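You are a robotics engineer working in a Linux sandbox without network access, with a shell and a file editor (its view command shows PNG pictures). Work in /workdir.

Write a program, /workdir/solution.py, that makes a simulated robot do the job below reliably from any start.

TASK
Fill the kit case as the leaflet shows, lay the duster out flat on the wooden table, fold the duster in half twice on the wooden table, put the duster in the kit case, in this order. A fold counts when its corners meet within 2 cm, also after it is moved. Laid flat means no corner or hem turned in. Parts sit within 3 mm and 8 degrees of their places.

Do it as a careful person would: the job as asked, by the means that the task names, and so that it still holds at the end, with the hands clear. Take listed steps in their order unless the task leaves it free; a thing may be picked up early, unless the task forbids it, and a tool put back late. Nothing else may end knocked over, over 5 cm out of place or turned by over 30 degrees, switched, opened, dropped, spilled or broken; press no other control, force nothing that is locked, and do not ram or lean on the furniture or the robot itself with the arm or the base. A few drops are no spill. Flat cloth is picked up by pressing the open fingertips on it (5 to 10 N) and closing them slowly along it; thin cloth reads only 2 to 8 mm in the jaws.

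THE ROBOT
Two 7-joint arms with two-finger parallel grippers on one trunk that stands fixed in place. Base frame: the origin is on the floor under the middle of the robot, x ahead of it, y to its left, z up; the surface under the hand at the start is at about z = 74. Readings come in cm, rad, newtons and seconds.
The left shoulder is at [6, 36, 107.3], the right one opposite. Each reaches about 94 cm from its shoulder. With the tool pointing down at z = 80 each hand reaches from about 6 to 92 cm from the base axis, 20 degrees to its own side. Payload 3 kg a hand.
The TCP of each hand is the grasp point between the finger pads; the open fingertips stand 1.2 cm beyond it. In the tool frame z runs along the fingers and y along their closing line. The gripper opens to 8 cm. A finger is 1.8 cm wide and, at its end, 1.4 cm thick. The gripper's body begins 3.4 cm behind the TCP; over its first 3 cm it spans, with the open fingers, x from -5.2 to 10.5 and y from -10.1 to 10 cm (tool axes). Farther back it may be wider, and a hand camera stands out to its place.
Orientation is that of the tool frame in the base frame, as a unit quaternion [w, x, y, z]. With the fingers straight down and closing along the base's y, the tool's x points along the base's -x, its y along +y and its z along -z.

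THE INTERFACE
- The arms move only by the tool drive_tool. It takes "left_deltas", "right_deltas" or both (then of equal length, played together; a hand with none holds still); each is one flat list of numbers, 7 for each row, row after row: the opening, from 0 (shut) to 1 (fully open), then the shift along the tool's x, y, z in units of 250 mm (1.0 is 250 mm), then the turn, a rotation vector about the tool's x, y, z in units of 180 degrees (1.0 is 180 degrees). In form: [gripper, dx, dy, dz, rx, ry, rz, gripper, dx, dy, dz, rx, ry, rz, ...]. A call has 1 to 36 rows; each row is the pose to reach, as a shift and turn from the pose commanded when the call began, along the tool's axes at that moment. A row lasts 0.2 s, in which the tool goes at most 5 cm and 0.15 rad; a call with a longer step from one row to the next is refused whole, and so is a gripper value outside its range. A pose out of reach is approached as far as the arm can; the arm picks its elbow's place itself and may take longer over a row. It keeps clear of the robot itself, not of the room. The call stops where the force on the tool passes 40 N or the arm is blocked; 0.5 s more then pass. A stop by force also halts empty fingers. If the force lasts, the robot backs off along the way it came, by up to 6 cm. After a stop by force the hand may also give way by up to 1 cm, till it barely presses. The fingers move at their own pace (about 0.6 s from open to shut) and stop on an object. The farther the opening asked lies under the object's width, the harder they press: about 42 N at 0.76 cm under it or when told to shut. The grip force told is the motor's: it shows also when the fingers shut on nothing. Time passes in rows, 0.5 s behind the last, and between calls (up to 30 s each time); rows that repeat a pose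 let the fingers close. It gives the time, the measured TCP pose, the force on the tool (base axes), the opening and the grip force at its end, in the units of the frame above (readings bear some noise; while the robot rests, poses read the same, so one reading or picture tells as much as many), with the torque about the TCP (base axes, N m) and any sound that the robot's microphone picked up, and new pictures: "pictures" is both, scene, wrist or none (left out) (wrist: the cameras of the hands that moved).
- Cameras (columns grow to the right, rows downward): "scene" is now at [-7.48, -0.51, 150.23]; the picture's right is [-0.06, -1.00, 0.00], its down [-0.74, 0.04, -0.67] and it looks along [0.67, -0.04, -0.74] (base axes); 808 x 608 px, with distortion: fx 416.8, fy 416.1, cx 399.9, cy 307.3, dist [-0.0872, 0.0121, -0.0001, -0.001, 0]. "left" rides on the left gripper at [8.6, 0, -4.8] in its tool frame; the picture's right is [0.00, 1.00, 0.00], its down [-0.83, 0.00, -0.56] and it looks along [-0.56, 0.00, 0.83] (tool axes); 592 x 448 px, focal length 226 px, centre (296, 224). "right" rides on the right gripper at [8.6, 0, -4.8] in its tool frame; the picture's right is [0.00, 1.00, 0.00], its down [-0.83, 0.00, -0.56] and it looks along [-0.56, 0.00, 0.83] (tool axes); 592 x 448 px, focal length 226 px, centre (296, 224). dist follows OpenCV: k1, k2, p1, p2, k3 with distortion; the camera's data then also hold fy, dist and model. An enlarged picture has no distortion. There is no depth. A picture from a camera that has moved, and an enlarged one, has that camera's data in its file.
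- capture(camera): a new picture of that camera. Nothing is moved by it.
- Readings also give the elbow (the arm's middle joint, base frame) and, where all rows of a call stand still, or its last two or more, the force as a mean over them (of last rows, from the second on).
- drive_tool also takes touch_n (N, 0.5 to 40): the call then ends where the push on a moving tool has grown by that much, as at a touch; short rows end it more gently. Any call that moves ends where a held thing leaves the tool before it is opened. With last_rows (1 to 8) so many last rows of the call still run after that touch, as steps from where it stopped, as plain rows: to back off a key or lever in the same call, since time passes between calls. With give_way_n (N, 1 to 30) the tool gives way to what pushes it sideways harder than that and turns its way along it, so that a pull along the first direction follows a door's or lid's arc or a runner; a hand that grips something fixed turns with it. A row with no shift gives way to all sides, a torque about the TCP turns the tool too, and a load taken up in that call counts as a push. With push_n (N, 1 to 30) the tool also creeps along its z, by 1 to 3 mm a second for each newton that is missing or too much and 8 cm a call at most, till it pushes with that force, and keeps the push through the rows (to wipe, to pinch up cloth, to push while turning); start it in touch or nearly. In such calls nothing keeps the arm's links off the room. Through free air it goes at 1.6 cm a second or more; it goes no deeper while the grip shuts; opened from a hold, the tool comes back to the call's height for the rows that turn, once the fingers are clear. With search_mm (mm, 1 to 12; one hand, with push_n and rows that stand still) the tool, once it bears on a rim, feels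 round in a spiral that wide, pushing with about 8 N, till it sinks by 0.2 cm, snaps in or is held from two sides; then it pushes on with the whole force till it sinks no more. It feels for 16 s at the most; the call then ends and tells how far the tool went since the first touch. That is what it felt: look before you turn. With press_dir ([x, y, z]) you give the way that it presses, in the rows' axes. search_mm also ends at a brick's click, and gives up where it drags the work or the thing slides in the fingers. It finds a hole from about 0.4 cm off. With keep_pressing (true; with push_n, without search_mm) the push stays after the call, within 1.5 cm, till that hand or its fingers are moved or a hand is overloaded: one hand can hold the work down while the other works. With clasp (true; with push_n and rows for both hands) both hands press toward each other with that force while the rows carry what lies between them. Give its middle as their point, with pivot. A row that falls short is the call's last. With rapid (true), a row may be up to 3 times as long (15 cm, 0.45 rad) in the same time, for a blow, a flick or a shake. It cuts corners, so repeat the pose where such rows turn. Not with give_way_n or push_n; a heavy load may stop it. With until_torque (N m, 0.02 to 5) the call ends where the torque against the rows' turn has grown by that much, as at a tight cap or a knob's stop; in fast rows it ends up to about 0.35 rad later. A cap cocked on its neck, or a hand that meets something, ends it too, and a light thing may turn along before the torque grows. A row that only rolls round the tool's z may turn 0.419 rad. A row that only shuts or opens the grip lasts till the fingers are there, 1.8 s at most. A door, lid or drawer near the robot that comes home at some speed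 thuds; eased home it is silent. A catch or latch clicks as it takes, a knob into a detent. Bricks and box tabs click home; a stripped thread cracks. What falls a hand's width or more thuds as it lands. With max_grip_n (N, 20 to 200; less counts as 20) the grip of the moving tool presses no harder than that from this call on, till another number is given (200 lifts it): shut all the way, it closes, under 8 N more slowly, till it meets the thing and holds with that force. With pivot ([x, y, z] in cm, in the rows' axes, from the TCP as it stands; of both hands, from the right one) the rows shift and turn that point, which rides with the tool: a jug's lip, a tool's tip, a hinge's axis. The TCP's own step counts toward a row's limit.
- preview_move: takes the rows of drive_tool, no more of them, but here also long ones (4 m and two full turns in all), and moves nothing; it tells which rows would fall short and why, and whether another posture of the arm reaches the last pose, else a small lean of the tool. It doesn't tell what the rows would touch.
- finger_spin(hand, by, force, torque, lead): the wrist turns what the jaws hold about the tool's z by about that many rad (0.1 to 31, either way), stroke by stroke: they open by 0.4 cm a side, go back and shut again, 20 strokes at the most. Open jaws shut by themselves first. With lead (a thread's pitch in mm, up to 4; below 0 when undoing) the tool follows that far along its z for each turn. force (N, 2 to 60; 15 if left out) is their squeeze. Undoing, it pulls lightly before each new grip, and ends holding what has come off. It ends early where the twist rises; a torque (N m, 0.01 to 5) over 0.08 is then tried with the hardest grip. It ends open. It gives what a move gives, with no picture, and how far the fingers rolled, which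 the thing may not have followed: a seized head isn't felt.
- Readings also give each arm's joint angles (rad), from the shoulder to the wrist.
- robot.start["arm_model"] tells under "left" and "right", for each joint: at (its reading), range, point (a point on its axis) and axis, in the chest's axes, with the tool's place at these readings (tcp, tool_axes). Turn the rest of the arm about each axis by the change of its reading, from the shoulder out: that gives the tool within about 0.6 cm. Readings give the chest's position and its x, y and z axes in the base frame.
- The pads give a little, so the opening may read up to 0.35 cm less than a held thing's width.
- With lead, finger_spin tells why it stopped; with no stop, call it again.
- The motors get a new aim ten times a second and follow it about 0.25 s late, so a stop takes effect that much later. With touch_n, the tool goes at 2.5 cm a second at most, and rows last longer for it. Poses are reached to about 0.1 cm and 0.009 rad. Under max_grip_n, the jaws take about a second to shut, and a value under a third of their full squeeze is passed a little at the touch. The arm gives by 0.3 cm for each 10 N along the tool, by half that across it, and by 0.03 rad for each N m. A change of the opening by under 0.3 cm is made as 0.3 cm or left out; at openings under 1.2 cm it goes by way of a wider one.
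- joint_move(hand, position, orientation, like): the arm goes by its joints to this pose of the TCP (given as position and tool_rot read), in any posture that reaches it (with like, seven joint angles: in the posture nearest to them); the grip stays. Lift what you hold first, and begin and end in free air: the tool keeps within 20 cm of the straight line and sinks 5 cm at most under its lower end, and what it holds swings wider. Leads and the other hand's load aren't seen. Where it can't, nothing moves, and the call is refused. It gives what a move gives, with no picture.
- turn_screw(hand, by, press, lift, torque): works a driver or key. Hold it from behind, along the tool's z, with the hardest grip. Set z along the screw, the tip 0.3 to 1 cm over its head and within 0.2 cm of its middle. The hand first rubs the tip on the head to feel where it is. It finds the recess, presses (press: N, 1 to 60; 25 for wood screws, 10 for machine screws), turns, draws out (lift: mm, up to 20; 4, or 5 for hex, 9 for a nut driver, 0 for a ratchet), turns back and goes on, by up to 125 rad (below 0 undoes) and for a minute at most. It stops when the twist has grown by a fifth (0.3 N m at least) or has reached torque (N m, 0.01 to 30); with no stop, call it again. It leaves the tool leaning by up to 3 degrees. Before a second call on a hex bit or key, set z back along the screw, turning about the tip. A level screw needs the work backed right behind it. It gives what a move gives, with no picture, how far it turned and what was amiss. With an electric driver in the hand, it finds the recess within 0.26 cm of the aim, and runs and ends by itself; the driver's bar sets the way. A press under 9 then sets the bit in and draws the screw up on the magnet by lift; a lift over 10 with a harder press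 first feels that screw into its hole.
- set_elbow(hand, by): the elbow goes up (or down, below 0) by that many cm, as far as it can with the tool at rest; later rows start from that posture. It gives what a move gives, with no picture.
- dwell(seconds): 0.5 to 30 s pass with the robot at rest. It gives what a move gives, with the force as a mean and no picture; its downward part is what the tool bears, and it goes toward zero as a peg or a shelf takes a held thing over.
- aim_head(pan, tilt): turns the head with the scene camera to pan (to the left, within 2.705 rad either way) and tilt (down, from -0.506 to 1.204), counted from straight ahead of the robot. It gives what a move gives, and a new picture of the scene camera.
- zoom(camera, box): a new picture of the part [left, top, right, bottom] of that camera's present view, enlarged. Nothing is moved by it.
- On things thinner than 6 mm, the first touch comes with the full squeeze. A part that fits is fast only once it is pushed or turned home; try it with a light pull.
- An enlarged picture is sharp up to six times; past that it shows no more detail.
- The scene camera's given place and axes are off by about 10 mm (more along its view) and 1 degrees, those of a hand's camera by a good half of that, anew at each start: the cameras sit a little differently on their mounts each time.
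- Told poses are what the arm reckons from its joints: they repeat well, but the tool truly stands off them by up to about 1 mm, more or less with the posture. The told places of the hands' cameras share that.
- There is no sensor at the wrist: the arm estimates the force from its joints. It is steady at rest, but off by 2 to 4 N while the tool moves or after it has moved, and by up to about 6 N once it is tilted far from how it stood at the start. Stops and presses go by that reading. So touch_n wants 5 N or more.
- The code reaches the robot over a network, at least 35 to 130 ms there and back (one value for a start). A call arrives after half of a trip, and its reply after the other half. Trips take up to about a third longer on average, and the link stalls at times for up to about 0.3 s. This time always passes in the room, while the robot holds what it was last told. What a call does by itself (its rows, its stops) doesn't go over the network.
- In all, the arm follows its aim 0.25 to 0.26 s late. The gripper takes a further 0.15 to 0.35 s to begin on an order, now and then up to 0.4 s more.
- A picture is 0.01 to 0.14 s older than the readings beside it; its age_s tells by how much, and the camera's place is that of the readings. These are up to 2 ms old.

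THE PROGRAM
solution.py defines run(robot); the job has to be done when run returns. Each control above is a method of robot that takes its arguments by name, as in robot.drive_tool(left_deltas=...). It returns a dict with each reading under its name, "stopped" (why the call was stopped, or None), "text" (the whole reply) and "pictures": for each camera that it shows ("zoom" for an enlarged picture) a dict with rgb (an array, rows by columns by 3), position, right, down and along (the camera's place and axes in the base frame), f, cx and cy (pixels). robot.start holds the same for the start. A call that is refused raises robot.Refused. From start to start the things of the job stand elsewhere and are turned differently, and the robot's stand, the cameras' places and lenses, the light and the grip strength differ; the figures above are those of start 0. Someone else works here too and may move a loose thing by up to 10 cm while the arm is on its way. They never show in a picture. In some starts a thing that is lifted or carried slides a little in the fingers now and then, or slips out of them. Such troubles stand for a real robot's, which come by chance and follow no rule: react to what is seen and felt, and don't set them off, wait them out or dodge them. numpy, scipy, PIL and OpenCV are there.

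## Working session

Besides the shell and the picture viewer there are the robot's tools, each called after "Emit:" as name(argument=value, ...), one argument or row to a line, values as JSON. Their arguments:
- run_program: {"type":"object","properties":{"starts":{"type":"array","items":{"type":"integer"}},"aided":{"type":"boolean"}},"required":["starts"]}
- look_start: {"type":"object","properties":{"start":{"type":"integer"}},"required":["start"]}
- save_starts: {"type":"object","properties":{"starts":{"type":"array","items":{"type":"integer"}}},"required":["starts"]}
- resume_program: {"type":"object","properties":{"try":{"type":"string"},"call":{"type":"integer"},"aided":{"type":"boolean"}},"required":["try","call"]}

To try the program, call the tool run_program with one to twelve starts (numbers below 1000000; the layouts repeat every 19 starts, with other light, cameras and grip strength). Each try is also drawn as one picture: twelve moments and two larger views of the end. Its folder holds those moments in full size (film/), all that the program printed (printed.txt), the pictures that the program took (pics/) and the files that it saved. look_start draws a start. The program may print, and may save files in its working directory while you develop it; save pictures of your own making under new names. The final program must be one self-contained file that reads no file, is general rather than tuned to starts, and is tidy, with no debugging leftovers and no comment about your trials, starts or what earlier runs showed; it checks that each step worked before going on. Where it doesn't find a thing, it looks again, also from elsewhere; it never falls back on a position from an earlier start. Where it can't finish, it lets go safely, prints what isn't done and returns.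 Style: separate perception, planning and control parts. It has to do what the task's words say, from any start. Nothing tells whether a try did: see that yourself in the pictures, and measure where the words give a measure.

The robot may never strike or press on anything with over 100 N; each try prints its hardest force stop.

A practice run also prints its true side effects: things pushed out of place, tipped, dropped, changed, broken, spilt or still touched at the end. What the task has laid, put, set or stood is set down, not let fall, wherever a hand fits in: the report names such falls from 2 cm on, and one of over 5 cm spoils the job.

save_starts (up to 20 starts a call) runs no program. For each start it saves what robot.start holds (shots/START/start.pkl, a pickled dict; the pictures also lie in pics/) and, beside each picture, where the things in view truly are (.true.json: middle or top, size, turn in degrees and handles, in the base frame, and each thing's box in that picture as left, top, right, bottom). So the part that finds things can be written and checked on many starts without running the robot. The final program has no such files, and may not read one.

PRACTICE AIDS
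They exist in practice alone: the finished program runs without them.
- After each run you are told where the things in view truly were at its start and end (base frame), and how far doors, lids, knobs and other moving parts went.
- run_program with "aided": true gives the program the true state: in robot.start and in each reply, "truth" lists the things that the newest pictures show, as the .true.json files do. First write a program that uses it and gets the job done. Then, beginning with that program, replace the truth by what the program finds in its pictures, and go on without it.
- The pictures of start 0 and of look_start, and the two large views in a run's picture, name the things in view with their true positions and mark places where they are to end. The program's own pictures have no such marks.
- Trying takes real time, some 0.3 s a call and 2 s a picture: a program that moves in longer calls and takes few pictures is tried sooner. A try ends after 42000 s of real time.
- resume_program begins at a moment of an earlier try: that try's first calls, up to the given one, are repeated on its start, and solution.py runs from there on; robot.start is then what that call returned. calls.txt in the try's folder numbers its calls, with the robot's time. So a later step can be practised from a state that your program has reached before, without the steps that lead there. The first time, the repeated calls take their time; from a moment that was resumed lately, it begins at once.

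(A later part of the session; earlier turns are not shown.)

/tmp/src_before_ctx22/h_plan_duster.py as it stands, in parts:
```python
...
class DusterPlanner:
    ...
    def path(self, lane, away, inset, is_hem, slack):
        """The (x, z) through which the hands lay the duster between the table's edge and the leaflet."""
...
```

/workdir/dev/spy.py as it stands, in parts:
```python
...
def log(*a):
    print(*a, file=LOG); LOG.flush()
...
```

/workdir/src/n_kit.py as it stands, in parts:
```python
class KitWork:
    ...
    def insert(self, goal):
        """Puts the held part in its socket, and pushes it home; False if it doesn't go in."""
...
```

```bash
cd /workdir; cat > dev/lays.py <<'E'
import glob,re,sys,numpy as np
def lays(runs=('068','077','081')):
    R=[]
    for d in sorted(sum((glob.glob(f'runs/{r}_*') for r in runs),[])):
        cur=None; look=None; pos={}; prev=None
        for l in open(d+'/log.txt'):
            m=re.match(r'LOOK (\d+) (\S+) t (\S+) .* area (\d+) short (\S+) \((\[\[.*\]\])',l)
            if m:
                look=dict(n=int(m[1]),tag=m[2],t=float(m[3]),area=int(m[4]),short=float(m[5]),c=np.array(eval(m[6])))
                if cur and 'after' not in cur: cur['after']=look
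                if cur and look['tag'] in('away','toward','smooth'): cur['final']=look
                if look['tag'] not in ('away','toward','smooth','fetch'): cur=None
            elif l.startswith('LAY'):
                w=l.split(); prev=cur; cur=dict(d=d[5:],way=w[1],turn=int(w[3]),before=look,pinch={},prev=prev,width={}); R.append(cur)
            elif l.lstrip().startswith('#'):
                for h,v in re.findall(r' ([lr]) \[([^\]]*)\]',l): pos[h]=np.array(v.split(),float)
                if cur and "'touch_n': 6" in l and 'span' not in cur and len(pos)==2: cur['span']=np.linalg.norm(pos['l']-pos['r'])
            elif l.startswith('PINCH') and cur and 'after' not in cur:
                for h,v in re.findall(r"'(l|r)\w+': ([\d.]+)",l): cur['pinch'][h]=pos[h]; cur['width'][h]=float(v)
    R=[r for r in R if 'after' in r and 'span' in r and len(r['pinch'])==2]
    for r in R:
        c=r['before']['c']; D={h:np.linalg.norm(c[:,:2]-p[:2],axis=1) for h,p in r['pinch'].items()}
        r['off']=sorted(D[h].min() for h in D); r['k']=[int(D[h].argmin()) for h in 'lr']; r['gap']=np.linalg.norm(r['pinch']['l']-r['pinch']['r'])
    return R
if __name__=='__main__':
    R=lays(); print(len(R))
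    def show(name,S):
        if S: a=np.array([r['final']['area'] for r in S]); b=np.array([r['before']['area'] for r in S]); print(f"{name:34s} n={len(S):3d} before {b.mean():4.0f} after {a.mean():4.0f} P>900 {np.mean(a>900):.2f} P>1060 {np.mean(a>1060):.2f} flat {np.mean([r['final']['area']>1060 and r['final']['short']<.75 for r in S]):.2f}")
    for lo,hi in ((0,480),(480,700),(700,900),(900,1040),(1040,1200)):
        for name,f in (('far',lambda r:r['way']=='away' and abs(r['turn'])<45),('side',lambda r:r['way']=='away' and abs(r['turn'])>=45),('toward',lambda r:r['way']=='toward')):
            show(f'{lo}-{hi} {name}',[r for r in R if lo<r['before']['area']<=hi and f(r) and r['before']['tag']!='drag'])
    print()
    for lo,hi in ((0,22),(22,25),(25,27),(27,28),(28,29),(29,30),(30,31),(31,34),(34,50)):
        for way in ('away','toward'): show(f'span {lo}-{hi} {way}',[r for r in R if lo<r['span']<=hi and r['way']==way and r['before']['tag']!='drag'])
E
python3 dev/lays.py
```

```text
344
0-480 far                          n= 41 before  414 after  595 P>900 0.07 P>1060 0.05 flat 0.05
0-480 side                         n=  8 before  420 after  585 P>900 0.12 P>1060 0.12 flat 0.12
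0-480 toward                       n= 21 before  416 after  528 P>900 0.00 P>1060 0.00 flat 0.00
480-700 far                        n= 39 before  551 after  734 P>900 0.26 P>1060 0.13 flat 0.10
480-700 side                       n= 20 before  585 after  744 P>900 0.40 P>1060 0.15 flat 0.05
480-700 toward                     n= 17 before  553 after  703 P>900 0.12 P>1060 0.12 flat 0.06
700-900 far                        n= 32 before  795 after  834 P>900 0.22 P>1060 0.12 flat 0.06
700-900 side                       n= 14 before  792 after  889 P>900 0.57 P>1060 0.36 flat 0.29
700-900 toward                     n= 10 before  792 after  924 P>900 0.70 P>1060 0.20 flat 0.00
900-1040 far                       n=  1 before  907 after  911 P>900 1.00 P>1060 0.00 flat 0.00
900-1040 side                      n= 27 before  971 after 1043 P>900 0.96 P>1060 0.48 flat 0.22
1040-1200 far                      n=  3 before 1052 after 1032 P>900 1.00 P>1060 0.00 flat 0.00
1040-1200 side                     n= 18 before 1073 after 1065 P>900 0.94 P>1060 0.61 flat 0.44

span 0-22 away                     n=  8 before  620 after  618 P>900 0.00 P>1060 0.00 flat 0.00
span 0-22 toward                   n=  2 before  437 after  669 P>900 0.00 P>1060 0.00 flat 0.00
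span 22-25 away                    n= 31 before  624 after  733 P>900 0.10 P>1060 0.03 flat 0.00
span 22-25 toward                  n=  4 before  533 after  620 P>900 0.00 P>1060 0.00 flat 0.00
span 25-27 away                    n= 28 before  608 after  755 P>900 0.25 P>1060 0.07 flat 0.07
span 25-27 toward                  n=  7 before  525 after  622 P>900 0.00 P>1060 0.00 flat 0.00
span 27-28 away                    n= 13 before  702 after  798 P>900 0.38 P>1060 0.31 flat 0.23
span 27-28 toward                  n=  2 before  676 after  818 P>900 0.50 P>1060 0.00 flat 0.00
span 28-29 away                    n= 26 before  762 after  840 P>900 0.54 P>1060 0.19 flat 0.12
span 28-29 toward                  n=  5 before  617 after  767 P>900 0.40 P>1060 0.00 flat 0.00
span 29-30 away                    n= 31 before  766 after  928 P>900 0.71 P>1060 0.39 flat 0.19
span 29-30 toward                  n=  5 before  531 after  725 P>900 0.40 P>1060 0.40 flat 0.20
span 30-31 away                    n= 24 before  730 after  864 P>900 0.62 P>1060 0.38 flat 0.29
span 30-31 toward                  n=  6 before  668 after  706 P>900 0.33 P>1060 0.17 flat 0.00
span 31-34 away                    n= 33 before  731 after  836 P>900 0.55 P>1060 0.33 flat 0.21
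span 31-34 toward                  n= 11 before  514 after  670 P>900 0.18 P>1060 0.09 flat 0.00
span 34-50 away                    n=  9 before  444 after  545 P>900 0.00 P>1060 0.00 flat 0.00
span 34-50 toward                  n=  6 before  437 after  567 P>900 0.00 P>1060 0.00 flat 0.00
```

```bash
cd /workdir; cat > /tmp/t.py <<'E'
import sys; sys.path.insert(0,'dev'); from lays import *
R=lays()
def show(name,S):
    if S: a=np.array([r['final']['area'] for r in S]); b=np.array([r['before']['area'] for r in S]); print(f"{name:40s} n={len(S):3d} before {b.mean():4.0f} after {a.mean():4.0f} P>750 {np.mean(a>750):.2f} P>900 {np.mean(a>900):.2f} P>1060 {np.mean(a>1060):.2f} flat {np.mean([r['final']['area']>1060 and r['final']['short']<.75 for r in S]):.2f}")
F=[r['before']['c'] for r in R if r['before']['area']>1060][0]; print(F)
def diag(k): 
    D=np.linalg.norm(F[:,None,:2]-F[None,:,:2],axis=2); return D[k[0],k[1]]>40
def cls(r):
    if r['off'][1]<4.0: return 'same' if r['k'][0]==r['k'][1] else 'diag' if diag(r['k']) else 'HEM'
    return 'one' if r['off'][0]<4.0 else 'none'
def rep(r): return r['prev'] is not None and 'k' in r['prev'] and len(set(r['k'])&set(r['prev']['k'])) 
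for lo,hi in ((0,480),(480,700),(700,900),(900,1200)):
    for c in ('HEM','diag','one','none'):
        for way in ('away','toward'):
            S=[r for r in R if lo<r['before']['area']<=hi and cls(r)==c and r['way']==way and r['before']['tag']!='drag']
            if c=='HEM':
                show(f'{lo}-{hi} {c} {way} fresh',[r for r in S if rep(r)<2]); show(f'{lo}-{hi} {c} {way} repeat',[r for r in S if rep(r)==2])
            else: show(f'{lo}-{hi} {c} {way}',S)
for c in ('HEM','diag','one','none','same'): show('drag '+c,[r for r in R if r['before']['tag']=='drag' and cls(r)==c])
print('widths, HEM away')
H=[r for r in R if cls(r)=='HEM' and r['way']=='away']
for lo,hi in ((0,.2),(.2,.3),(.3,.4),(.4,.55),(.55,3)): show(f'w {lo}-{hi}',[r for r in H if lo<max(r['width'].values())<=hi])
for lo,hi in ((0,27),(27,28.5),(28.5,30),(30,31.5),(31.5,50)): show(f'span {lo}-{hi}',[r for r in H if lo<r['span']<=hi])
E
python3 /tmp/t.py
```

```text
[[ 64.7  16.2  75. ]
 [ 31.9  14.5  74.5]
 [ 34.4 -19.2  74.1]
 [ 66.6 -14.4  75.1]]
0-480 HEM away fresh                     n= 19 before  425 after  702 P>750 0.47 P>900 0.21 P>1060 0.16 flat 0.16
0-480 HEM away repeat                    n=  1 before  388 after  518 P>750 0.00 P>900 0.00 P>1060 0.00 flat 0.00
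0-480 HEM toward fresh                   n=  2 before  445 after  578 P>750 0.00 P>900 0.00 P>1060 0.00 flat 0.00
0-480 HEM toward repeat                  n=  1 before  480 after  466 P>750 0.00 P>900 0.00 P>1060 0.00 flat 0.00
0-480 diag away                          n=  4 before  400 after  524 P>750 0.00 P>900 0.00 P>1060 0.00 flat 0.00
0-480 diag toward                        n=  6 before  424 after  491 P>750 0.00 P>900 0.00 P>1060 0.00 flat 0.00
0-480 one away                           n= 17 before  406 after  565 P>750 0.18 P>900 0.00 P>1060 0.00 flat 0.00
0-480 one toward                         n=  9 before  405 after  547 P>750 0.00 P>900 0.00 P>1060 0.00 flat 0.00
0-480 none away                          n=  8 before  423 after  436 P>750 0.00 P>900 0.00 P>1060 0.00 flat 0.00
0-480 none toward                        n=  3 before  395 after  531 P>750 0.00 P>900 0.00 P>1060 0.00 flat 0.00
480-700 HEM away fresh                   n= 24 before  573 after  870 P>750 0.71 P>900 0.58 P>1060 0.33 flat 0.21
480-700 HEM away repeat                  n=  4 before  581 after  726 P>750 0.25 P>900 0.25 P>1060 0.00 flat 0.00
480-700 HEM toward fresh                 n=  8 before  562 after  777 P>750 0.50 P>900 0.25 P>1060 0.25 flat 0.12
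480-700 diag away                        n=  2 before  508 after  467 P>750 0.00 P>900 0.00 P>1060 0.00 flat 0.00
480-700 diag toward                      n=  2 before  522 after  501 P>750 0.00 P>900 0.00 P>1060 0.00 flat 0.00
480-700 one away                         n= 15 before  564 after  700 P>750 0.33 P>900 0.07 P>1060 0.00 flat 0.00
480-700 one toward                       n=  6 before  558 after  666 P>750 0.33 P>900 0.00 P>1060 0.00 flat 0.00
480-700 none away                        n= 14 before  546 after  591 P>750 0.21 P>900 0.14 P>1060 0.00 flat 0.00
480-700 none toward                      n=  1 before  509 after  743 P>750 0.00 P>900 0.00 P>1060 0.00 flat 0.00
700-900 HEM away fresh                   n= 16 before  788 after  911 P>750 0.81 P>900 0.62 P>1060 0.44 flat 0.31
700-900 HEM away repeat                  n= 17 before  800 after  791 P>750 0.71 P>900 0.12 P>1060 0.00 flat 0.00
700-900 HEM toward fresh                 n=  9 before  799 after  946 P>750 0.89 P>900 0.78 P>1060 0.22 flat 0.00
700-900 one away                         n= 13 before  795 after  854 P>750 0.92 P>900 0.23 P>1060 0.15 flat 0.08
700-900 one toward                       n=  1 before  733 after  732 P>750 0.00 P>900 0.00 P>1060 0.00 flat 0.00
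900-1200 HEM away fresh                  n= 45 before 1012 after 1053 P>750 1.00 P>900 0.98 P>1060 0.49 flat 0.29
900-1200 one away                        n=  4 before 1008 after  994 P>750 1.00 P>900 0.75 P>1060 0.50 flat 0.25
drag HEM                                 n=  8 before  381 after  487 P>750 0.12 P>900 0.00 P>1060 0.00 flat 0.00
drag diag                                n=  7 before  370 after  471 P>750 0.00 P>900 0.00 P>1060 0.00 flat 0.00
drag one                                 n= 44 before  384 after  465 P>750 0.05 P>900 0.00 P>1060 0.00 flat 0.00
drag none                                n= 34 before  404 after  494 P>750 0.06 P>900 0.00 P>1060 0.00 flat 0.00
widths, HEM away
w 0.2-0.3                                n= 57 before  819 after  989 P>750 0.89 P>900 0.82 P>1060 0.53 flat 0.33
w 0.3-0.4                                n= 47 before  736 after  873 P>750 0.79 P>900 0.49 P>1060 0.19 flat 0.13
w 0.4-0.55                               n= 13 before  663 after  759 P>750 0.46 P>900 0.15 P>1060 0.08 flat 0.08
w 0.55-3                                 n=  9 before  711 after  641 P>750 0.33 P>900 0.33 P>1060 0.00 flat 0.00
span 0-27                                n= 32 before  645 after  776 P>750 0.59 P>900 0.19 P>1060 0.06 flat 0.06
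span 27-28.5                             n= 17 before  795 after  904 P>750 0.76 P>900 0.59 P>1060 0.24 flat 0.18
span 28.5-30                             n= 34 before  807 after  965 P>750 0.91 P>900 0.76 P>1060 0.41 flat 0.21
span 30-31.5                             n= 28 before  856 after 1011 P>750 0.89 P>900 0.89 P>1060 0.61 flat 0.46
span 31.5-50                             n= 15 before  717 after  783 P>750 0.60 P>900 0.53 P>1060 0.20 flat 0.07
```

```bash
cd /workdir; for s in 211 213 214 216 217 220 222 226; do echo == $s; grep "^REL\|^FOLDED\|^PINCH fold\|^SCOOP\|^AIM" runs/081_start$s/log.txt | grep -v "^REL carried\|^REL top\|^REL scooped" | sed 's/np.float64//g; s/ call.*//; s/\[(5\..*//; s/ slant/ sl/; s/\.0,/,/g; s/\.0\]/]/g; s/  */ /g' | awk '/^FOLDED/{sub(/\[\[.*/,""); f=$0; next} /^REL look/{sub(/^REL look \[[^\]]*\]/,""); sub(/ top.*/,""); print "  " substr(f,8) $0; next} /^REL flat/{sub(/^REL flat \[[^\]]*\]/,"FLAT"); sub(/ max.*/,""); print; next} /^AIM/{next} {printf "    %s\n",$0}' | cut -c1-150; done
```

```text
== 211
FLAT [[-33.4, 0.9, -1.1], [-33, -32.3, 0], [0, -32.8, -1.2]]
    PINCH fold1 0.0 {'right': 0.28, 'left': 0.29} 
  fold2 [16.5 33.3 16.6 33.5] 558 sl -0.6  [[-0.2, 0.2, 0.8], [0.1, -33.2, 1.4], [-0.2, -33.5, 0]] max 33.7
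  fold2 [16.5 33.6 16.4 33.4] 558 sl -17.0  [[-0.1, 0.2, 0.8], [-9.4, -31.8, 1.3], [-9.6, -32, -0.6]] max 33.6
    SCOOP fold2 True left 0.22
    PINCH fold2 0.0 {'right': 0.65} 
  stow [16.9 16.1 16.3 17. ] 278 sl -24.4  [[0, 0.2, 0.3], [0.9, 0.7, 0], [0.4, 0.2, 1.9]] max 2.0
== 213
FLAT [[-33.1, 3.3, -1.1], [-35.6, -29.6, -1.1], [-2.2, -33, -1.2]]
    PINCH fold1 0.0 {'right': 0.29, 'left': 0.33} 
  fold2 [16.6 32.9 15.7 34. ] 545 sl -6.0  [[-3.1, 4.6, 0], [-7, -28.8, 0.2], [-7, -29.5, 0]] max 34.3
FLAT [[-33.3, 0.9, 0], [-33.4, -32.6, 0], [0, -32.8, 0.5]]
    PINCH fold1 0.0 {'right': 0.26, 'left': 0.29} 
  fold2 [16.4 33.1 16.7 33.5] 556 sl -0.1  [[-0.3, 0.2, 0.1], [-0.4, -32.8, 0.1], [-0.2, -33.6, -0.1]] max 33.8
  fold2 [16.5 33.6 16.5 33.3] 558 sl -16.9  [[-0.2, 0.3, 0.2], [-9.9, -31.1, 0.1], [-10, -31.9, -0.1]] max 33.7
    SCOOP fold2 True left 0.26
    PINCH fold2 0.0 {'right': 0.55} 
  stow [16.8 16.5 16.5 16.9] 281 sl -15.1  [[0, 0.3, 0.2], [0.4, 1.6, 1.1], [0.3, 1.6, 1.3]] max 2.1
  stow [16.9 16.4 16.9 16.9] 284 sl -0.6  [[-0.1, 0.3, 0.2], [-0.5, 1.7, 1.4], [-0.5, 1.7, 1.5]] max 2.3
    SCOOP stow True right 0.44
  stowed [16.6 15.7 16.5 17.2] 277 sl -2.9  [[0.3, -0.1, 0.5], [0.7, 0.6, 1.6], [0.6, 0.6, 1.8]] max 2.0
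== 214
FLAT [[-33.2, -1, -0.5], [-31.5, -34, -0.5], [0.6, -33.3, -0.5]]
    PINCH fold1 0.0 {'right': 0.24, 'left': 0.26} 
  fold2 [16.6 32.9 16.4 33.3] 552 sl -4.2  [[-1.8, -0.3, -0.3], [-4.4, -33.2, -0.1], [-4.7, -33.5, -0.3]] max 33.8
  fold2 [16.5 33.6 16.2 33.1] 550 sl -17.5  [[-1.8, 0.1, -0.4], [-11.5, -31, -1.1], [-11.8, -31.2, -1.5]] max 33.4
    SCOOP fold2 True left 0.24
    PINCH fold2 0.0 {'right': 0.42} 
    PINCH fold2 0.0 {'right': 0.0} 
    PINCH fold2 0.0 {'right': 0.39} 
  stow [17. 17.1 16.5 17. ] 289 sl -24.1  [[-1.7, 0, -0.2], [-0.8, 0.9, 1.5], [-1.6, 0.6, 1.4]] max 2.2
  stow [16.6 17.1 16.5 17.1] 285 sl -0.3  [[-1.2, -0.8, -0.8], [-1.4, 0.6, 1], [-1.9, -0.1, 0.9]] max 2.3
    SCOOP stow True right 0.37
  stow [16.5 17.1 16.4 17.2] 286 sl -1.5  [[-1.1, -0.8, -1], [-1.5, 0.9, 0.5], [-2.2, -0.1, 0.4]] max 2.3
    SCOOP stow True right 0.37
== 216
FLAT [[-32.3, 1.6, -0.5], [-34.1, -31.4, -0.6], [-0.6, -33, -0.8]]
    PINCH fold1 0.0 {'right': 0.29, 'left': 0.24} 
  fold2 [16.4 32.9 16.5 33.3] 553 sl -1.6  [[-0.3, -0.1, 0.8], [-1.1, -33.3, 0.5], [-1, -33.6, 0]] max 33.6
  fold2 [16.5 33.5 16.5 33. ] 555 sl -10.9  [[-0.4, 0, 0.5], [-6.5, -32.4, 0.3], [-6.4, -32.7, -0.4]] max 33.3
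    SCOOP fold2 True left 0.26
    PINCH fold2 0.0 {'right': 0.22} 
    PINCH fold2 0.0 {'right': 0.24} 
    PINCH fold2 0.0 {'right': 0.29} 
  stow [16.8 16.7 16.7 16.7] 283 sl -19.4  [[-0.3, 0, 0.1], [-0.2, 0.6, 0.6], [-0.1, 0.4, 0.7]] max 0.9
  stow [16.7 16.9 16.6 16.8] 283 sl -0.5  [[-0.7, 0, 0.5], [-0.9, 0.5, 0.9], [-0.8, 0.3, 1.1]] max 1.4
    SCOOP stow True right 0.43
  stowed [16.7 16.4 16.5 16.3] 275 sl -2.9  [[0.1, -0.1, 0.6], [0.6, 0.3, 1], [0.7, -0.1, 1.1]] max 1.3
== 217
FLAT [[-32.3, 3.4, -1.4], [-33.6, -29.5, -0.4], [-0.9, -31.6, -0.1]]
    PINCH fold1 0.0 {'right': 0.23, 'left': 0.23} 
  fold2 [16.8 32.9 15.8 34. ] 549 sl -5.4  [[-1.4, 0.7, 0], [-4.2, -32.2, 1.2], [-4.7, -33, 0]] max 33.9
== 220
FLAT [[-33.1, -1.7, 0.2], [-31.6, -35.2, 0.4], [1.9, -33.4, 0]]
    PINCH fold1 0.0 {'right': 0.24, 'left': 0.24} 
  fold2 [16.7 33.3 16.6 33.5] 562 sl 0.2  [[-0.2, -0.1, 0.2], [0.1, -33.7, 0.2], [0.3, -33.5, -0.5]] max 33.7
  fold2 [16.7 33.6 16.5 33.3] 562 sl -10.9  [[-0.2, -0.1, 0.2], [-6.5, -32.9, -0.2], [-6.1, -32.7, -1]] max 33.5
    SCOOP fold2 True left 0.24
    PINCH fold2 0.0 {'right': 0.27} 
    PINCH fold2 0.0 {'right': 0.24} 
    PINCH fold2 0.0 {'right': 0.3} 
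  stow [16.8 16.7 17. 16.9] 288 sl -18.7  [[-0.4, -0.2, 0.1], [-0.3, 0.8, 0.2], [-0.1, 0, 0.4]] max 1.0
  stow [16.7 16.9 16.4 17. ] 284 sl -0.2  [[-0.3, -0.3, 0.1], [-0.5, 0.7, 0.1], [-0.3, 0, 0.7]] max 1.0
    SCOOP stow True right 0.43
  stowed [16.6 16.3 16.4 16.4] 274 sl -3.0  [[0.1, -0.3, 0.1], [0.3, 0.6, 0.2], [0.6, -0.4, 0.3]] max 1.0
FLAT [[-33.4, -2.2, 0], [-30.7, -35.1, 0], [2.6, -33.2, 0.4]]
    PINCH fold1 0.0 {'right': 0.24, 'left': 0.24} 
  fold2 [16.4 33.2 16.5 33.6] 556 sl -0.4  [[-0.2, -0.2, 0.1], [0, -33.4, 0.9], [-0.1, -33.8, 0]] max 33.8
  fold2 [16.6 33.7 16.4 33.3] 559 sl -11.1  [[-0.2, -0.2, 0.1], [-6.2, -32.7, 0.3], [-6.3, -33, -0.1]] max 33.6
    SCOOP fold2 True left 0.24
    PINCH fold2 0.0 {'right': 0.51} 
  stow [16.8 16.3 16.9 16.9] 283 sl -12.2  [[-0.2, -0.2, 0.2], [0, 1, 1.6], [0.4, 0.7, 1.6]] max 1.9
  stow [16.9 16.6 16.4 17.1] 284 sl -1.1  [[-0.2, -0.3, 0.1], [-0.7, 1.2, 0.8], [-0.2, 0.9, 1]] max 1.7
    SCOOP stow True right 0.43
  stowed [16.4 16.4 16.8 16.7] 279 sl -0.2  [[0.3, -0.5, 0.2], [0.6, 0.3, 1], [0.8, -0.3, 0.9]] max 1.2
== 222
FLAT [[-33.4, -2.5, 0], [-31.2, -35.4, 0], [1.9, -33.5, 0]]
    PINCH fold1 0.0 {'right': 0.27, 'left': 0.27} 
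  fold2 [16.4 33.5 16.3 33.4] 553 sl -5.2  [[0.4, -0.5, 0.2], [-2.6, -33.5, 0.4], [-2.9, -33.6, 0.2]] max 33.7
  fold2 [16.4 33.5 16.4 33.2] 551 sl -17.4  [[0.3, -0.6, 0.2], [-9.4, -32, -0.4], [-9.8, -32, -0.7]] max 33.5
    SCOOP fold2 True left 0.23
    PINCH fold2 0.0 {'right': 0.74} 
  stow [16.8 16.8 16.5 16.7] 283 sl -22.4  [[0.3, -0.5, 0.2], [0.3, 0.1, 0.5], [0, -0.1, 0.6]] max 0.7
  stow [16.4 16.8 16.3 16.7] 277 sl -0.6  [[0.3, -0.4, 0.4], [-0.3, 0.1, 1.3], [-0.5, -0.1, 1.3]] max 1.4
    SCOOP stow True right 0.43
  stowed [16.8 15.7 16.2 16.5] 268 sl -2.1  [[0.7, -0.3, 0.1], [0.9, 0, 0.5], [0.8, -0.5, 0.7]] max 1.2
== 226
FLAT [[-33.2, 0.1, 0], [-33.9, -33.6, 0], [-0.2, -33.6, 0.5]]
    PINCH fold1 0.0 {'right': 0.24, 'left': 0.3} 
  fold2 [15.7 33.2 16.8 33.7] 549 sl 6.3  [[0.3, -0.1, 0.2], [4.2, -33.5, 0], [5.9, -33.3, 0]] max 33.8
```

```bash
cd /workdir && wc -l src/*.py && cat src/p_duster.py
```

```text
   110 src/a_geometry.py
   120 src/b_pictures.py
   171 src/c_case.py
    83 src/d_table.py
   144 src/e_sheet.py
   213 src/f_parts.py
   204 src/g_room.py
   528 src/h_plan_duster.py
   189 src/i_plan_kit.py
   180 src/k_arms.py
   136 src/m_place.py
   213 src/n_kit.py
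   401 src/p_duster.py
    13 src/z_run.py
  2705 total


class DusterWork:
    """Lays the duster flat, folds it twice and puts it in the case."""
    HOLDING = 0.08                   # the least opening that shows cloth between the pads
    PATIENCE = 7200                  # seconds after which the duster isn't begun anew

    def __init__(self, place):
        self.place, self.arms, self.eyes, self.table = place, place.arms, place.eyes, place.table
        self.planner = DusterPlanner(place.table, place.case)
        self.arms.obstacles = self.planner.obstacles
        self.seen_at = self.table.left - 26
        self.trailing = 0.0          # 1 if the far hem trailed when the duster was last laid, -1 if the near
        self.slack = 0.0             # how much of its length that lay had to leave in wrinkles
        self.side = None             # the side that the hem lay on by which it was last laid
        self.overhangs = False       # whether so much of it hangs over the table's edge that it may slide off
        self.folded = False          # whether it has been folded since it was last drawn out

    # ---- looking

    def sheet_in(self, picture, z, counts=lambda places: True):
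        """The outline at height z of that part of the duster which `counts`."""
        table = self.table
        plan = Plan(picture, (table.front - 5, table.right), (table.back, table.left), z, 0.125)
        plan.seen &= counts(plan.places)
        on_case = np.all(np.abs(self.place.case.local(plan.places)) < CASE_HALF + 1, axis=-1)
        return Sheet(plan, np.where(on_case, 0.3, 0.2))

    def find_case(self):
        """Measures the case anew, since it may have been moved; False if it can't be seen."""
        place = self.place
        place.make_room_for("right")
        found = any(place.remeasure_case(picture, []) for picture in place.case_views())
        self.planner = DusterPlanner(self.table, place.case)
        self.arms.obstacles = self.planner.obstacles
        return found

    def take_view(self):
        """Takes a hand right above where the duster was seen, and the other aside; returns the first."""
        table = self.table
        hand = "left" if self.seen_at > self.planner.case_side else "right"
        view = pulled_into_reach(hand, Pose((table.front + 15, max(self.seen_at, table.right + 22), 116), 0, 20))
        aside = Pose((table.front + 4, np.clip(view.position[1] - 42, table.right + 20, -25), 110))
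        step = {"left": view, "right": aside} if hand == "left" else {"left": self.place.park("left"), "right": view}
        if not self.place.go(step, opening=FULL_OPENING):
            return None
        for tangled in filter(self.arms.is_tangled, HANDS):
            self.arms.untangle(tangled, step[tangled])
        return hand

    def look(self, z=TABLE_Z + 0.2):
        """The duster's outline at height z, seen from right above it."""
        elsewhere = [self.place.case.middle[1], self.planner.lane - 10, self.planner.lane + 30]
        for _ in range(8):
            hand = self.take_view()
            picture = hand and self.eyes.look(hand)
            sheet = picture and self.sheet_in(picture, z)
            if not (sheet and sheet.found):
                self.seen_at = elsewhere.pop() if elsewhere else self.seen_at
            elif abs(sheet.middle[1] - self.seen_at) > 12:
                self.seen_at = sheet.middle[1]
            else:
                outline = np.c_[sheet.outline, np.full(len(sheet.outline), z)]
                closer = self.sheet_in(self.eyes.enlarge(hand, picture, outline, 2.0), z)
                self.overhangs = np.sum(sheet.outline[:, 0] < self.table.front + 0.3) * OUTLINE_STEP > 12
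                return closer if closer.found else sheet
        raise Unfinished("the duster can't be found")

    # ---- taking and letting go

    def holds(self, hand):
        return self.arms.opening[hand] == 0 and self.arms.width(hand) > self.HOLDING

    def knead(self, pinches, shares, more=0.0):
        """Presses the fingertips on the cloth, and moves them along it through these shares of their opening."""
        now = self.arms.poses(pinches)
        rows = [{hand: pose.shifted(pose.axes[:, 1] * 0.03 * (k % 2)) for hand, pose in now.items()}
                for k in range(len(shares))]
        openings = [{hand: pinch.opening * share for hand, pinch in pinches.items()} for share in shares]
        push = max(pinch.push for pinch in pinches.values()) + more
        if not self.arms.press(rows, openings, push, max_grip_n=30):
            self.arms.send([self.arms.poses(pinches)], openings[-1:])

    def sweep_shut(self, hands):
        """Lowers the open fingertips till they touch, and closes them without pressing."""
        for hand in hands:
            self.arms.shift([hand], UP * -1.1, pace=0.12, touch_n=5)
        self.arms.jaws(hands, 0.0, 4, max_grip_n=200)

    def pinch(self, pinches, more=0.0):
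        """Pinches the cloth; False if the hands can't get there."""
        start = {hand: pose.shifted(UP * 0.55) for hand, pose in poses_of(pinches).items()}
        if not self.place.approach(start, {hand: pinch.opening for hand, pinch in pinches.items()}):
            self.planner.refused += poses_of(pinches).items()
            return False
        pressed = {hand: pinch for hand, pinch in pinches.items() if pinch.push}
        if pressed:
            self.knead(pressed, (1, 1, 1, 1, 0.85, 0.7, 0.55, 0.4, 0.2, 0, 0), more)
        swept = [hand for hand, pinch in pinches.items() if not pinch.push]
        if swept:
            self.sweep_shut(swept)
        self.arms.shift(pinches, UP * 0.6, max_grip_n=200)
        return True

    def take(self, pinches):
        """Pinches up the cloth, once more with a hand that comes up empty; True if all hands hold it."""
        if len(pinches) == 1 and not any(map(self.holds, HANDS)):
            self.place.make_room_for(*pinches)
        if self.pinch(pinches):
            empty = {hand: pinch for hand, pinch in pinches.items() if not self.holds(hand)}
            if not empty or (self.pinch(empty, 3.0) and all(self.holds(hand) for hand in pinches)):
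                self.planner.refused = []
                return True
        self.set_down()
        return False

    def release(self, hands, opening=7.0):
        self.arms.jaws(hands, opening)
        self.arms.rise(hands, 82, pace=2.5)

    def carry(self, steps, pace):
        """Takes the duster through steps; if that fails, sets it down."""
        if all(map(self.holds, steps[0])) and self.arms.move(*steps, pace=pace) and all(map(self.holds, steps[-1])):
            return True
        self.set_down()
        return False

    def set_down(self):
        """Lets the duster go on the table: where it is, if it has hardly left it, else on a free spot."""
        arms, holding = self.arms, [hand for hand in HANDS if self.holds(hand)]
        spot, poses = np.array([self.table.front + 18, self.planner.lane + 5]), arms.poses(holding)
        if holding and not self.overhangs and all(
                pose.position[2] < 83 and self.table.holds(pose.position, 2)
                and pose.position[1] > self.planner.case_side + 3 for pose in poses.values()):
            arms.move(landed(poses), pace=2.0)
        elif len(holding) == 2:
            pair = Pair(poses)
            arms.move(*pair.swing(spot, 92, 92), pair.step(spot, PINCH_Z + 1.5), pace=2.5)
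        elif holding:
            self.place.make_room_for(*holding)
            arms.rise(holding, 100)
            arms.move(*({hand: leaned_into_reach(hand, Pose(at(spot, z), WRIST_MIDDLE[hand])) for hand in holding}
                        for z in (105, PINCH_Z + 3)), pace=2.5)
        self.release(HANDS)
        self.seen_at = spot[1]

    # ---- laying flat

    def drag_out(self, sheet, tips):
        """Hangs the duster from the first tip in reach and draws it along the table.

        Returns where that tip ends, if the duster was drawn out in full.
        """
        if self.folded:              # farther in, the fingers get the top layer alone
            tips = [tip.shifted(tip.inward * 3.5) for tip in tips]
        for hand, tip in itertools.product(HANDS, tips):
            pinches = cheapest(self.planner.pinches(hand, sheet, tip))
            if pinches:
                break
        else:
            raise Unfinished("the duster lies out of reach")
        steps = self.planner.drag(hand)
        up = leaned_into_reach(hand, pinches[0].pose.raised_to(92 if hand == "left" else 112))
        if not (self.take({hand: pinches[0]}) and self.carry([{hand: up}], 3.5) and self.carry(steps[:1], 3.5)
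                and self.carry(steps[1:], 2.5)):
            return None
        head = self.arms.pose(hand).position[:2]
        self.release([hand], 4.0)
        self.seen_at, self.trailing, self.side, self.folded = head[1] - 18, 0.0, None, False
        return head if hand == "left" else None

    def spread(self, plan):
        arms = self.arms
        if all(self.take(pinches) and self.carry(steps, 3.5) for pinches, steps in plan.takes()):
            arms.move(plan.stretched(), pace=0.4, touch_n=6)
            if self.carry(plan.lay(Pair(arms.poses()).span - 0.9), 2.0):
                self.release(HANDS)
                self.seen_at, self.trailing, self.slack = plan.lane, -plan.way, plan.slack

    def likely_hems(self, sheet, most):
        """The pairs of tips to lay the duster by, the best first.

        While it lies doubled, its near and far side take turns. Once it is nearly open,
        it is turned the same way from one lay to the next, so that each corner gets to trail.
        """
        if sheet.area < 900:
            costs = {0: 0.0, 2: 0.3, 1: 1.8, -1: 1.8}
            costs[0 if self.trailing < 0 else 2] += 0.7 * abs(self.trailing)
        else:
            costs = {0: 0.0, 2: 3.0, 1: 0.5, -1: 0.5}
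            if self.side in (-1, 0, 1):
                costs.update({-self.side: 1.5, 0: 2.5})
        return cheapest((cost + costs[side_of(a, b)], (a, b)) for cost, a, b in hems(sheet, self.trailing) if cost < most)

    def lay_by_hem(self, sheet, most):
        """Lays the duster by its likeliest hem, after sliding that within good reach; False if there is none."""
        for tips in self.likely_hems(sheet, most)[:3]:
            strokes = self.planner.fetches(sheet, tips)
            if strokes is None:
                continue
            for hand, press, shift in filter(None, strokes):
                self.stroke({hand: press}, {hand: shift})
            if any(strokes):
                sheet = self.look()
                tips = [sheet.tip_near(tip.place + (stroke[2][:2] if stroke else 0)) for tip, stroke in zip(tips, strokes)]
            plan = dist(*(tip.place for tip in tips)) > 15 and (
                self.planner.spread(sheet, *tips, True, 0.0) or self.planner.spread(sheet, *tips, True))
            if plan:
                self.spread(plan)
                self.side = side_of(*tips)
            return True
        return False

    def stroke(self, presses, shifts, turn=0.0):
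        """Presses fingertips on the cloth, and slides and turns them with it."""
        if len(presses) == 1:
            self.place.make_room_for(*presses)
        openings = {hand: press.opening for hand, press in presses.items()}
        if self.place.approach({hand: pose.shifted(UP * 0.45) for hand, pose in poses_of(presses).items()}, openings, 81):
            now, longest = self.arms.poses(presses), max(map(np.linalg.norm, shifts.values()))
            shares = np.r_[np.zeros(6), np.linspace(0, 1, min(3 + int(max(longest / 0.7, abs(turn) / 2)), 30)), 1]
            rows = [{hand: pose.shifted(shifts[hand] * share).turned(UP, turn * share) for hand, pose in now.items()}
                    for share in shares]
            self.arms.press(rows, [openings] * len(rows), max(press.push for press in presses.values()))
            self.arms.rise(presses, 81, pace=2.0)

    def smooth(self, sheet):
        """Draws the corners of a nearly flat duster out, two at a time."""
        for presses, shifts in self.planner.smoothing(sheet):
            self.stroke(presses, shifts)
        self.trailing = 0.0

    def open_kite(self, sheet, head):
        """Lays the duster by the tip that it was drawn out by, and a point of its flank; False if it can't."""
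        tip = sheet.tip_near(head)
        plan = self.planner.spread(sheet, tip, kite_flank(sheet, tip), False)
        if plan:
            self.spread(plan)
        return bool(plan)

    def is_slack(self, sheet, before):
        """Whether smoothing is worth while, after it gave these areas."""
        least = min(before[-1] + 15, 1060) if before else 930 - 30 * self.slack
        return len(before) < 2 and sheet.area > least and sheet.bluntness() < 2.2

    def lay_flat(self):
        """Draws the duster out, lays it by its hems and smooths it; returns the plan for its first fold."""
        head, best, idle, near, smoothed = None, 700.0, 3, 0, []
        while self.arms.readings["time"] < self.PATIENCE:
            sheet = self.look()
            near += sheet.area > 1030
            if sheet.area > 1060 and sheet.shortfall() < min(0.65 + 0.03 * near, 1.0):
                plan = self.planner.first_fold(sheet.quadrilateral(), self.trailing)
                if plan:
                    return plan
            if self.is_slack(sheet, smoothed):
                self.smooth(sheet)
                smoothed.append(sheet.area)
                continue
            best, idle = (sheet.area, 0) if sheet.area > best + 40 else (best, idle + 1)
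            smoothed, self.slack = [], 0.0
            if head is not None:
                laid = self.lay_by_hem(sheet, -1.2) or self.open_kite(sheet, head)
            else:
                laid = sheet.area > 300 and idle < (5 if sheet.area > 800 else 3) and self.lay_by_hem(sheet, 1.2)
            tips = likely_corners(sheet)[:4] + [sheet.tip_at(sheet.outline[:, 0].argmin())]
            if head is not None:
                tips.sort(key=lambda tip: -dist(tip.place, head))
            head = None
            if not laid:
                head, best, idle = self.drag_out(sheet, tips), 0.0, 0
        raise Unfinished("the duster won't lie flat and neat")

    # ---- folding

    def slide_to_edge(self, sheet, plan_slide):
        """Draws the folded duster along the table till a corner overhangs; returns its corners then, or None."""
        for leeway in (0.6, 0.6, 0.8, 1.2):
            corners = sheet.folded_corners()
            slide = plan_slide(corners, leeway)
            if not slide:
                return corners if slide is None else None
            self.stroke(*slide)
            sheet = self.look()
        return None

    def take_at_edge(self, is_neat, plan_slide, take):
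        """Slides the duster to the table's edge if it is neatly folded, and takes it; returns the plan, or None."""
        for attempt in range(2):
            sheet = self.look()
            corners = self.slide_to_edge(sheet, plan_slide) if attempt or is_neat(sheet) else None
            plan = None if corners is None else take(corners)
            if plan or corners is None:
                return plan
        return None

    def scoop(self, plan):
        """Closes the jaws on an overhanging corner; False if the hand can't get there."""
        arms, (above, *way) = self.arms, plan.way_in()
        self.place.make_room_for(plan.hand)
        if not (self.place.go(above, opening=FULL_OPENING) and arms.can_reach(way)):
            return False
        if arms.move(way[0], pace=0.5, touch_n=10) and arms.move(*way[1:], pace=0.7):
            arms.play(plan.closing())
            return True
        arms.move(way[0], above, pace=1.5)
        return False

    def grips(self, hand, layers):
        """Whether so many layers of cloth lie flat between the pads."""
        return abs(self.arms.width(hand) - 0.05 - 0.0975 * layers) < 0.06

    def first_fold(self, plan):
        """Lays the flat duster down doubled, and pushes its crease over."""
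        self.trailing, self.side, self.folded = 0.0, 2, True
        if self.take(plan.pinches) and self.carry(plan.lift(), 2.2) and self.carry(plan.lay(), 1.6):
            self.arms.play(plan.push_over())
            self.seen_at = plan.centre[1]

    def pinch_crease(self, pinches):
        """Tries the pinches in turn till the right hand has both layers; False if it holds nothing in the end."""
        for pinch in pinches:
            if self.holds("right"):
                self.knead({"right": pinch}, (0, 0, 0, 0, 0.2, 0.4, 0.55, 0.7, 0.85, 1, 1))
            if self.pinch({"right": pinch}) and self.arms.width("right") > 0.45:
                break
        return self.holds("right")

    def take_end(self, corners):
        """Takes the right end of the duster, folded once, in both hands; returns the plan for it, or None."""
        plan = next((plan for plan in self.planner.turnovers(corners) if self.scoop(plan.scoop)), None)
        if plan is None:
            return None
        if self.grips("left", 2) and self.pinch_crease(plan.pinches):
            return plan
        self.release(["right"])
        self.arms.play(plan.scoop.undoing())
        return None

    def aim(self, plan):
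        """Looks where the end that stays lies now; False if it isn't there."""
        end = np.array([at(corner - plan.along * back, TABLE_Z) for corner in (plan.near, plan.far) for back in (0, 8)])
        sheet = self.sheet_in(self.eyes.enlarge("left", self.eyes.look("left"), end, 4.0), TABLE_Z + 0.3,
                              lambda places: (plan.near - places) @ plan.along < 9)
        if not sheet.found:
            return False
        _, far, near, _ = sheet.quadrilateral()
        if dist(near, plan.near) > 5 or abs(dist(near, far) - HALF_FOLD) > 2:
            return False
        plan.aim_at(near, near + unit(far - near) * HALF_FOLD)
        return True

    def second_fold(self):
        """Carries one end of the duster, folded once, over on to the other; True if it gets there."""
        plan = self.take_at_edge(Sheet.is_half, self.planner.slide_half, self.take_end)
        if not (plan and self.carry(plan.rise(), 1.6)):
            return False
        if not self.aim(plan):
            self.set_down()
            return False
        if not self.carry(plan.fall(), 1.2):
            return False
        self.arms.play(plan.letting_go("right"))
        self.place.make_room_for("left")
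        self.arms.play(plan.letting_go("left"))
        self.seen_at = plan.near[1] - 9
        return True

    # ---- putting it away

    def take_corners(self, corners):
        """Takes the duster, folded twice, by its four corners; returns the plan for it, or None."""
        self.find_case()
        plan = next(filter(self.scoop, self.planner.scoops(corners)), None)
        if plan is None or self.grips("right", 4):
            return plan
        self.arms.play(plan.undoing())
        return None

    def stow(self):
        """Lays the folded duster in the tray; True if it gets there."""
        plan = self.take_at_edge(Sheet.is_quarter, self.planner.slide_quarter, self.take_corners)
        if plan is None:
            return False
        over, *lay = self.planner.stow(plan)
        if not (self.carry(plan.lift() + [over], 2.0) and self.carry(lay, 1.4)):
            return False
        return self.arms.play(self.planner.leave(plan))

    def is_stowed(self):
        self.find_case()
        self.seen_at = self.place.case.middle[1]
        return self.planner.is_stowed(self.look(TRAY_Z + 0.4))

    def run(self):
        """Goes through the steps, and begins anew from the flat duster where one of them goes wrong."""
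        while True:
            self.find_case()
            self.first_fold(self.lay_flat())
            if self.second_fold() and self.stow() and self.is_stowed():
                return
```

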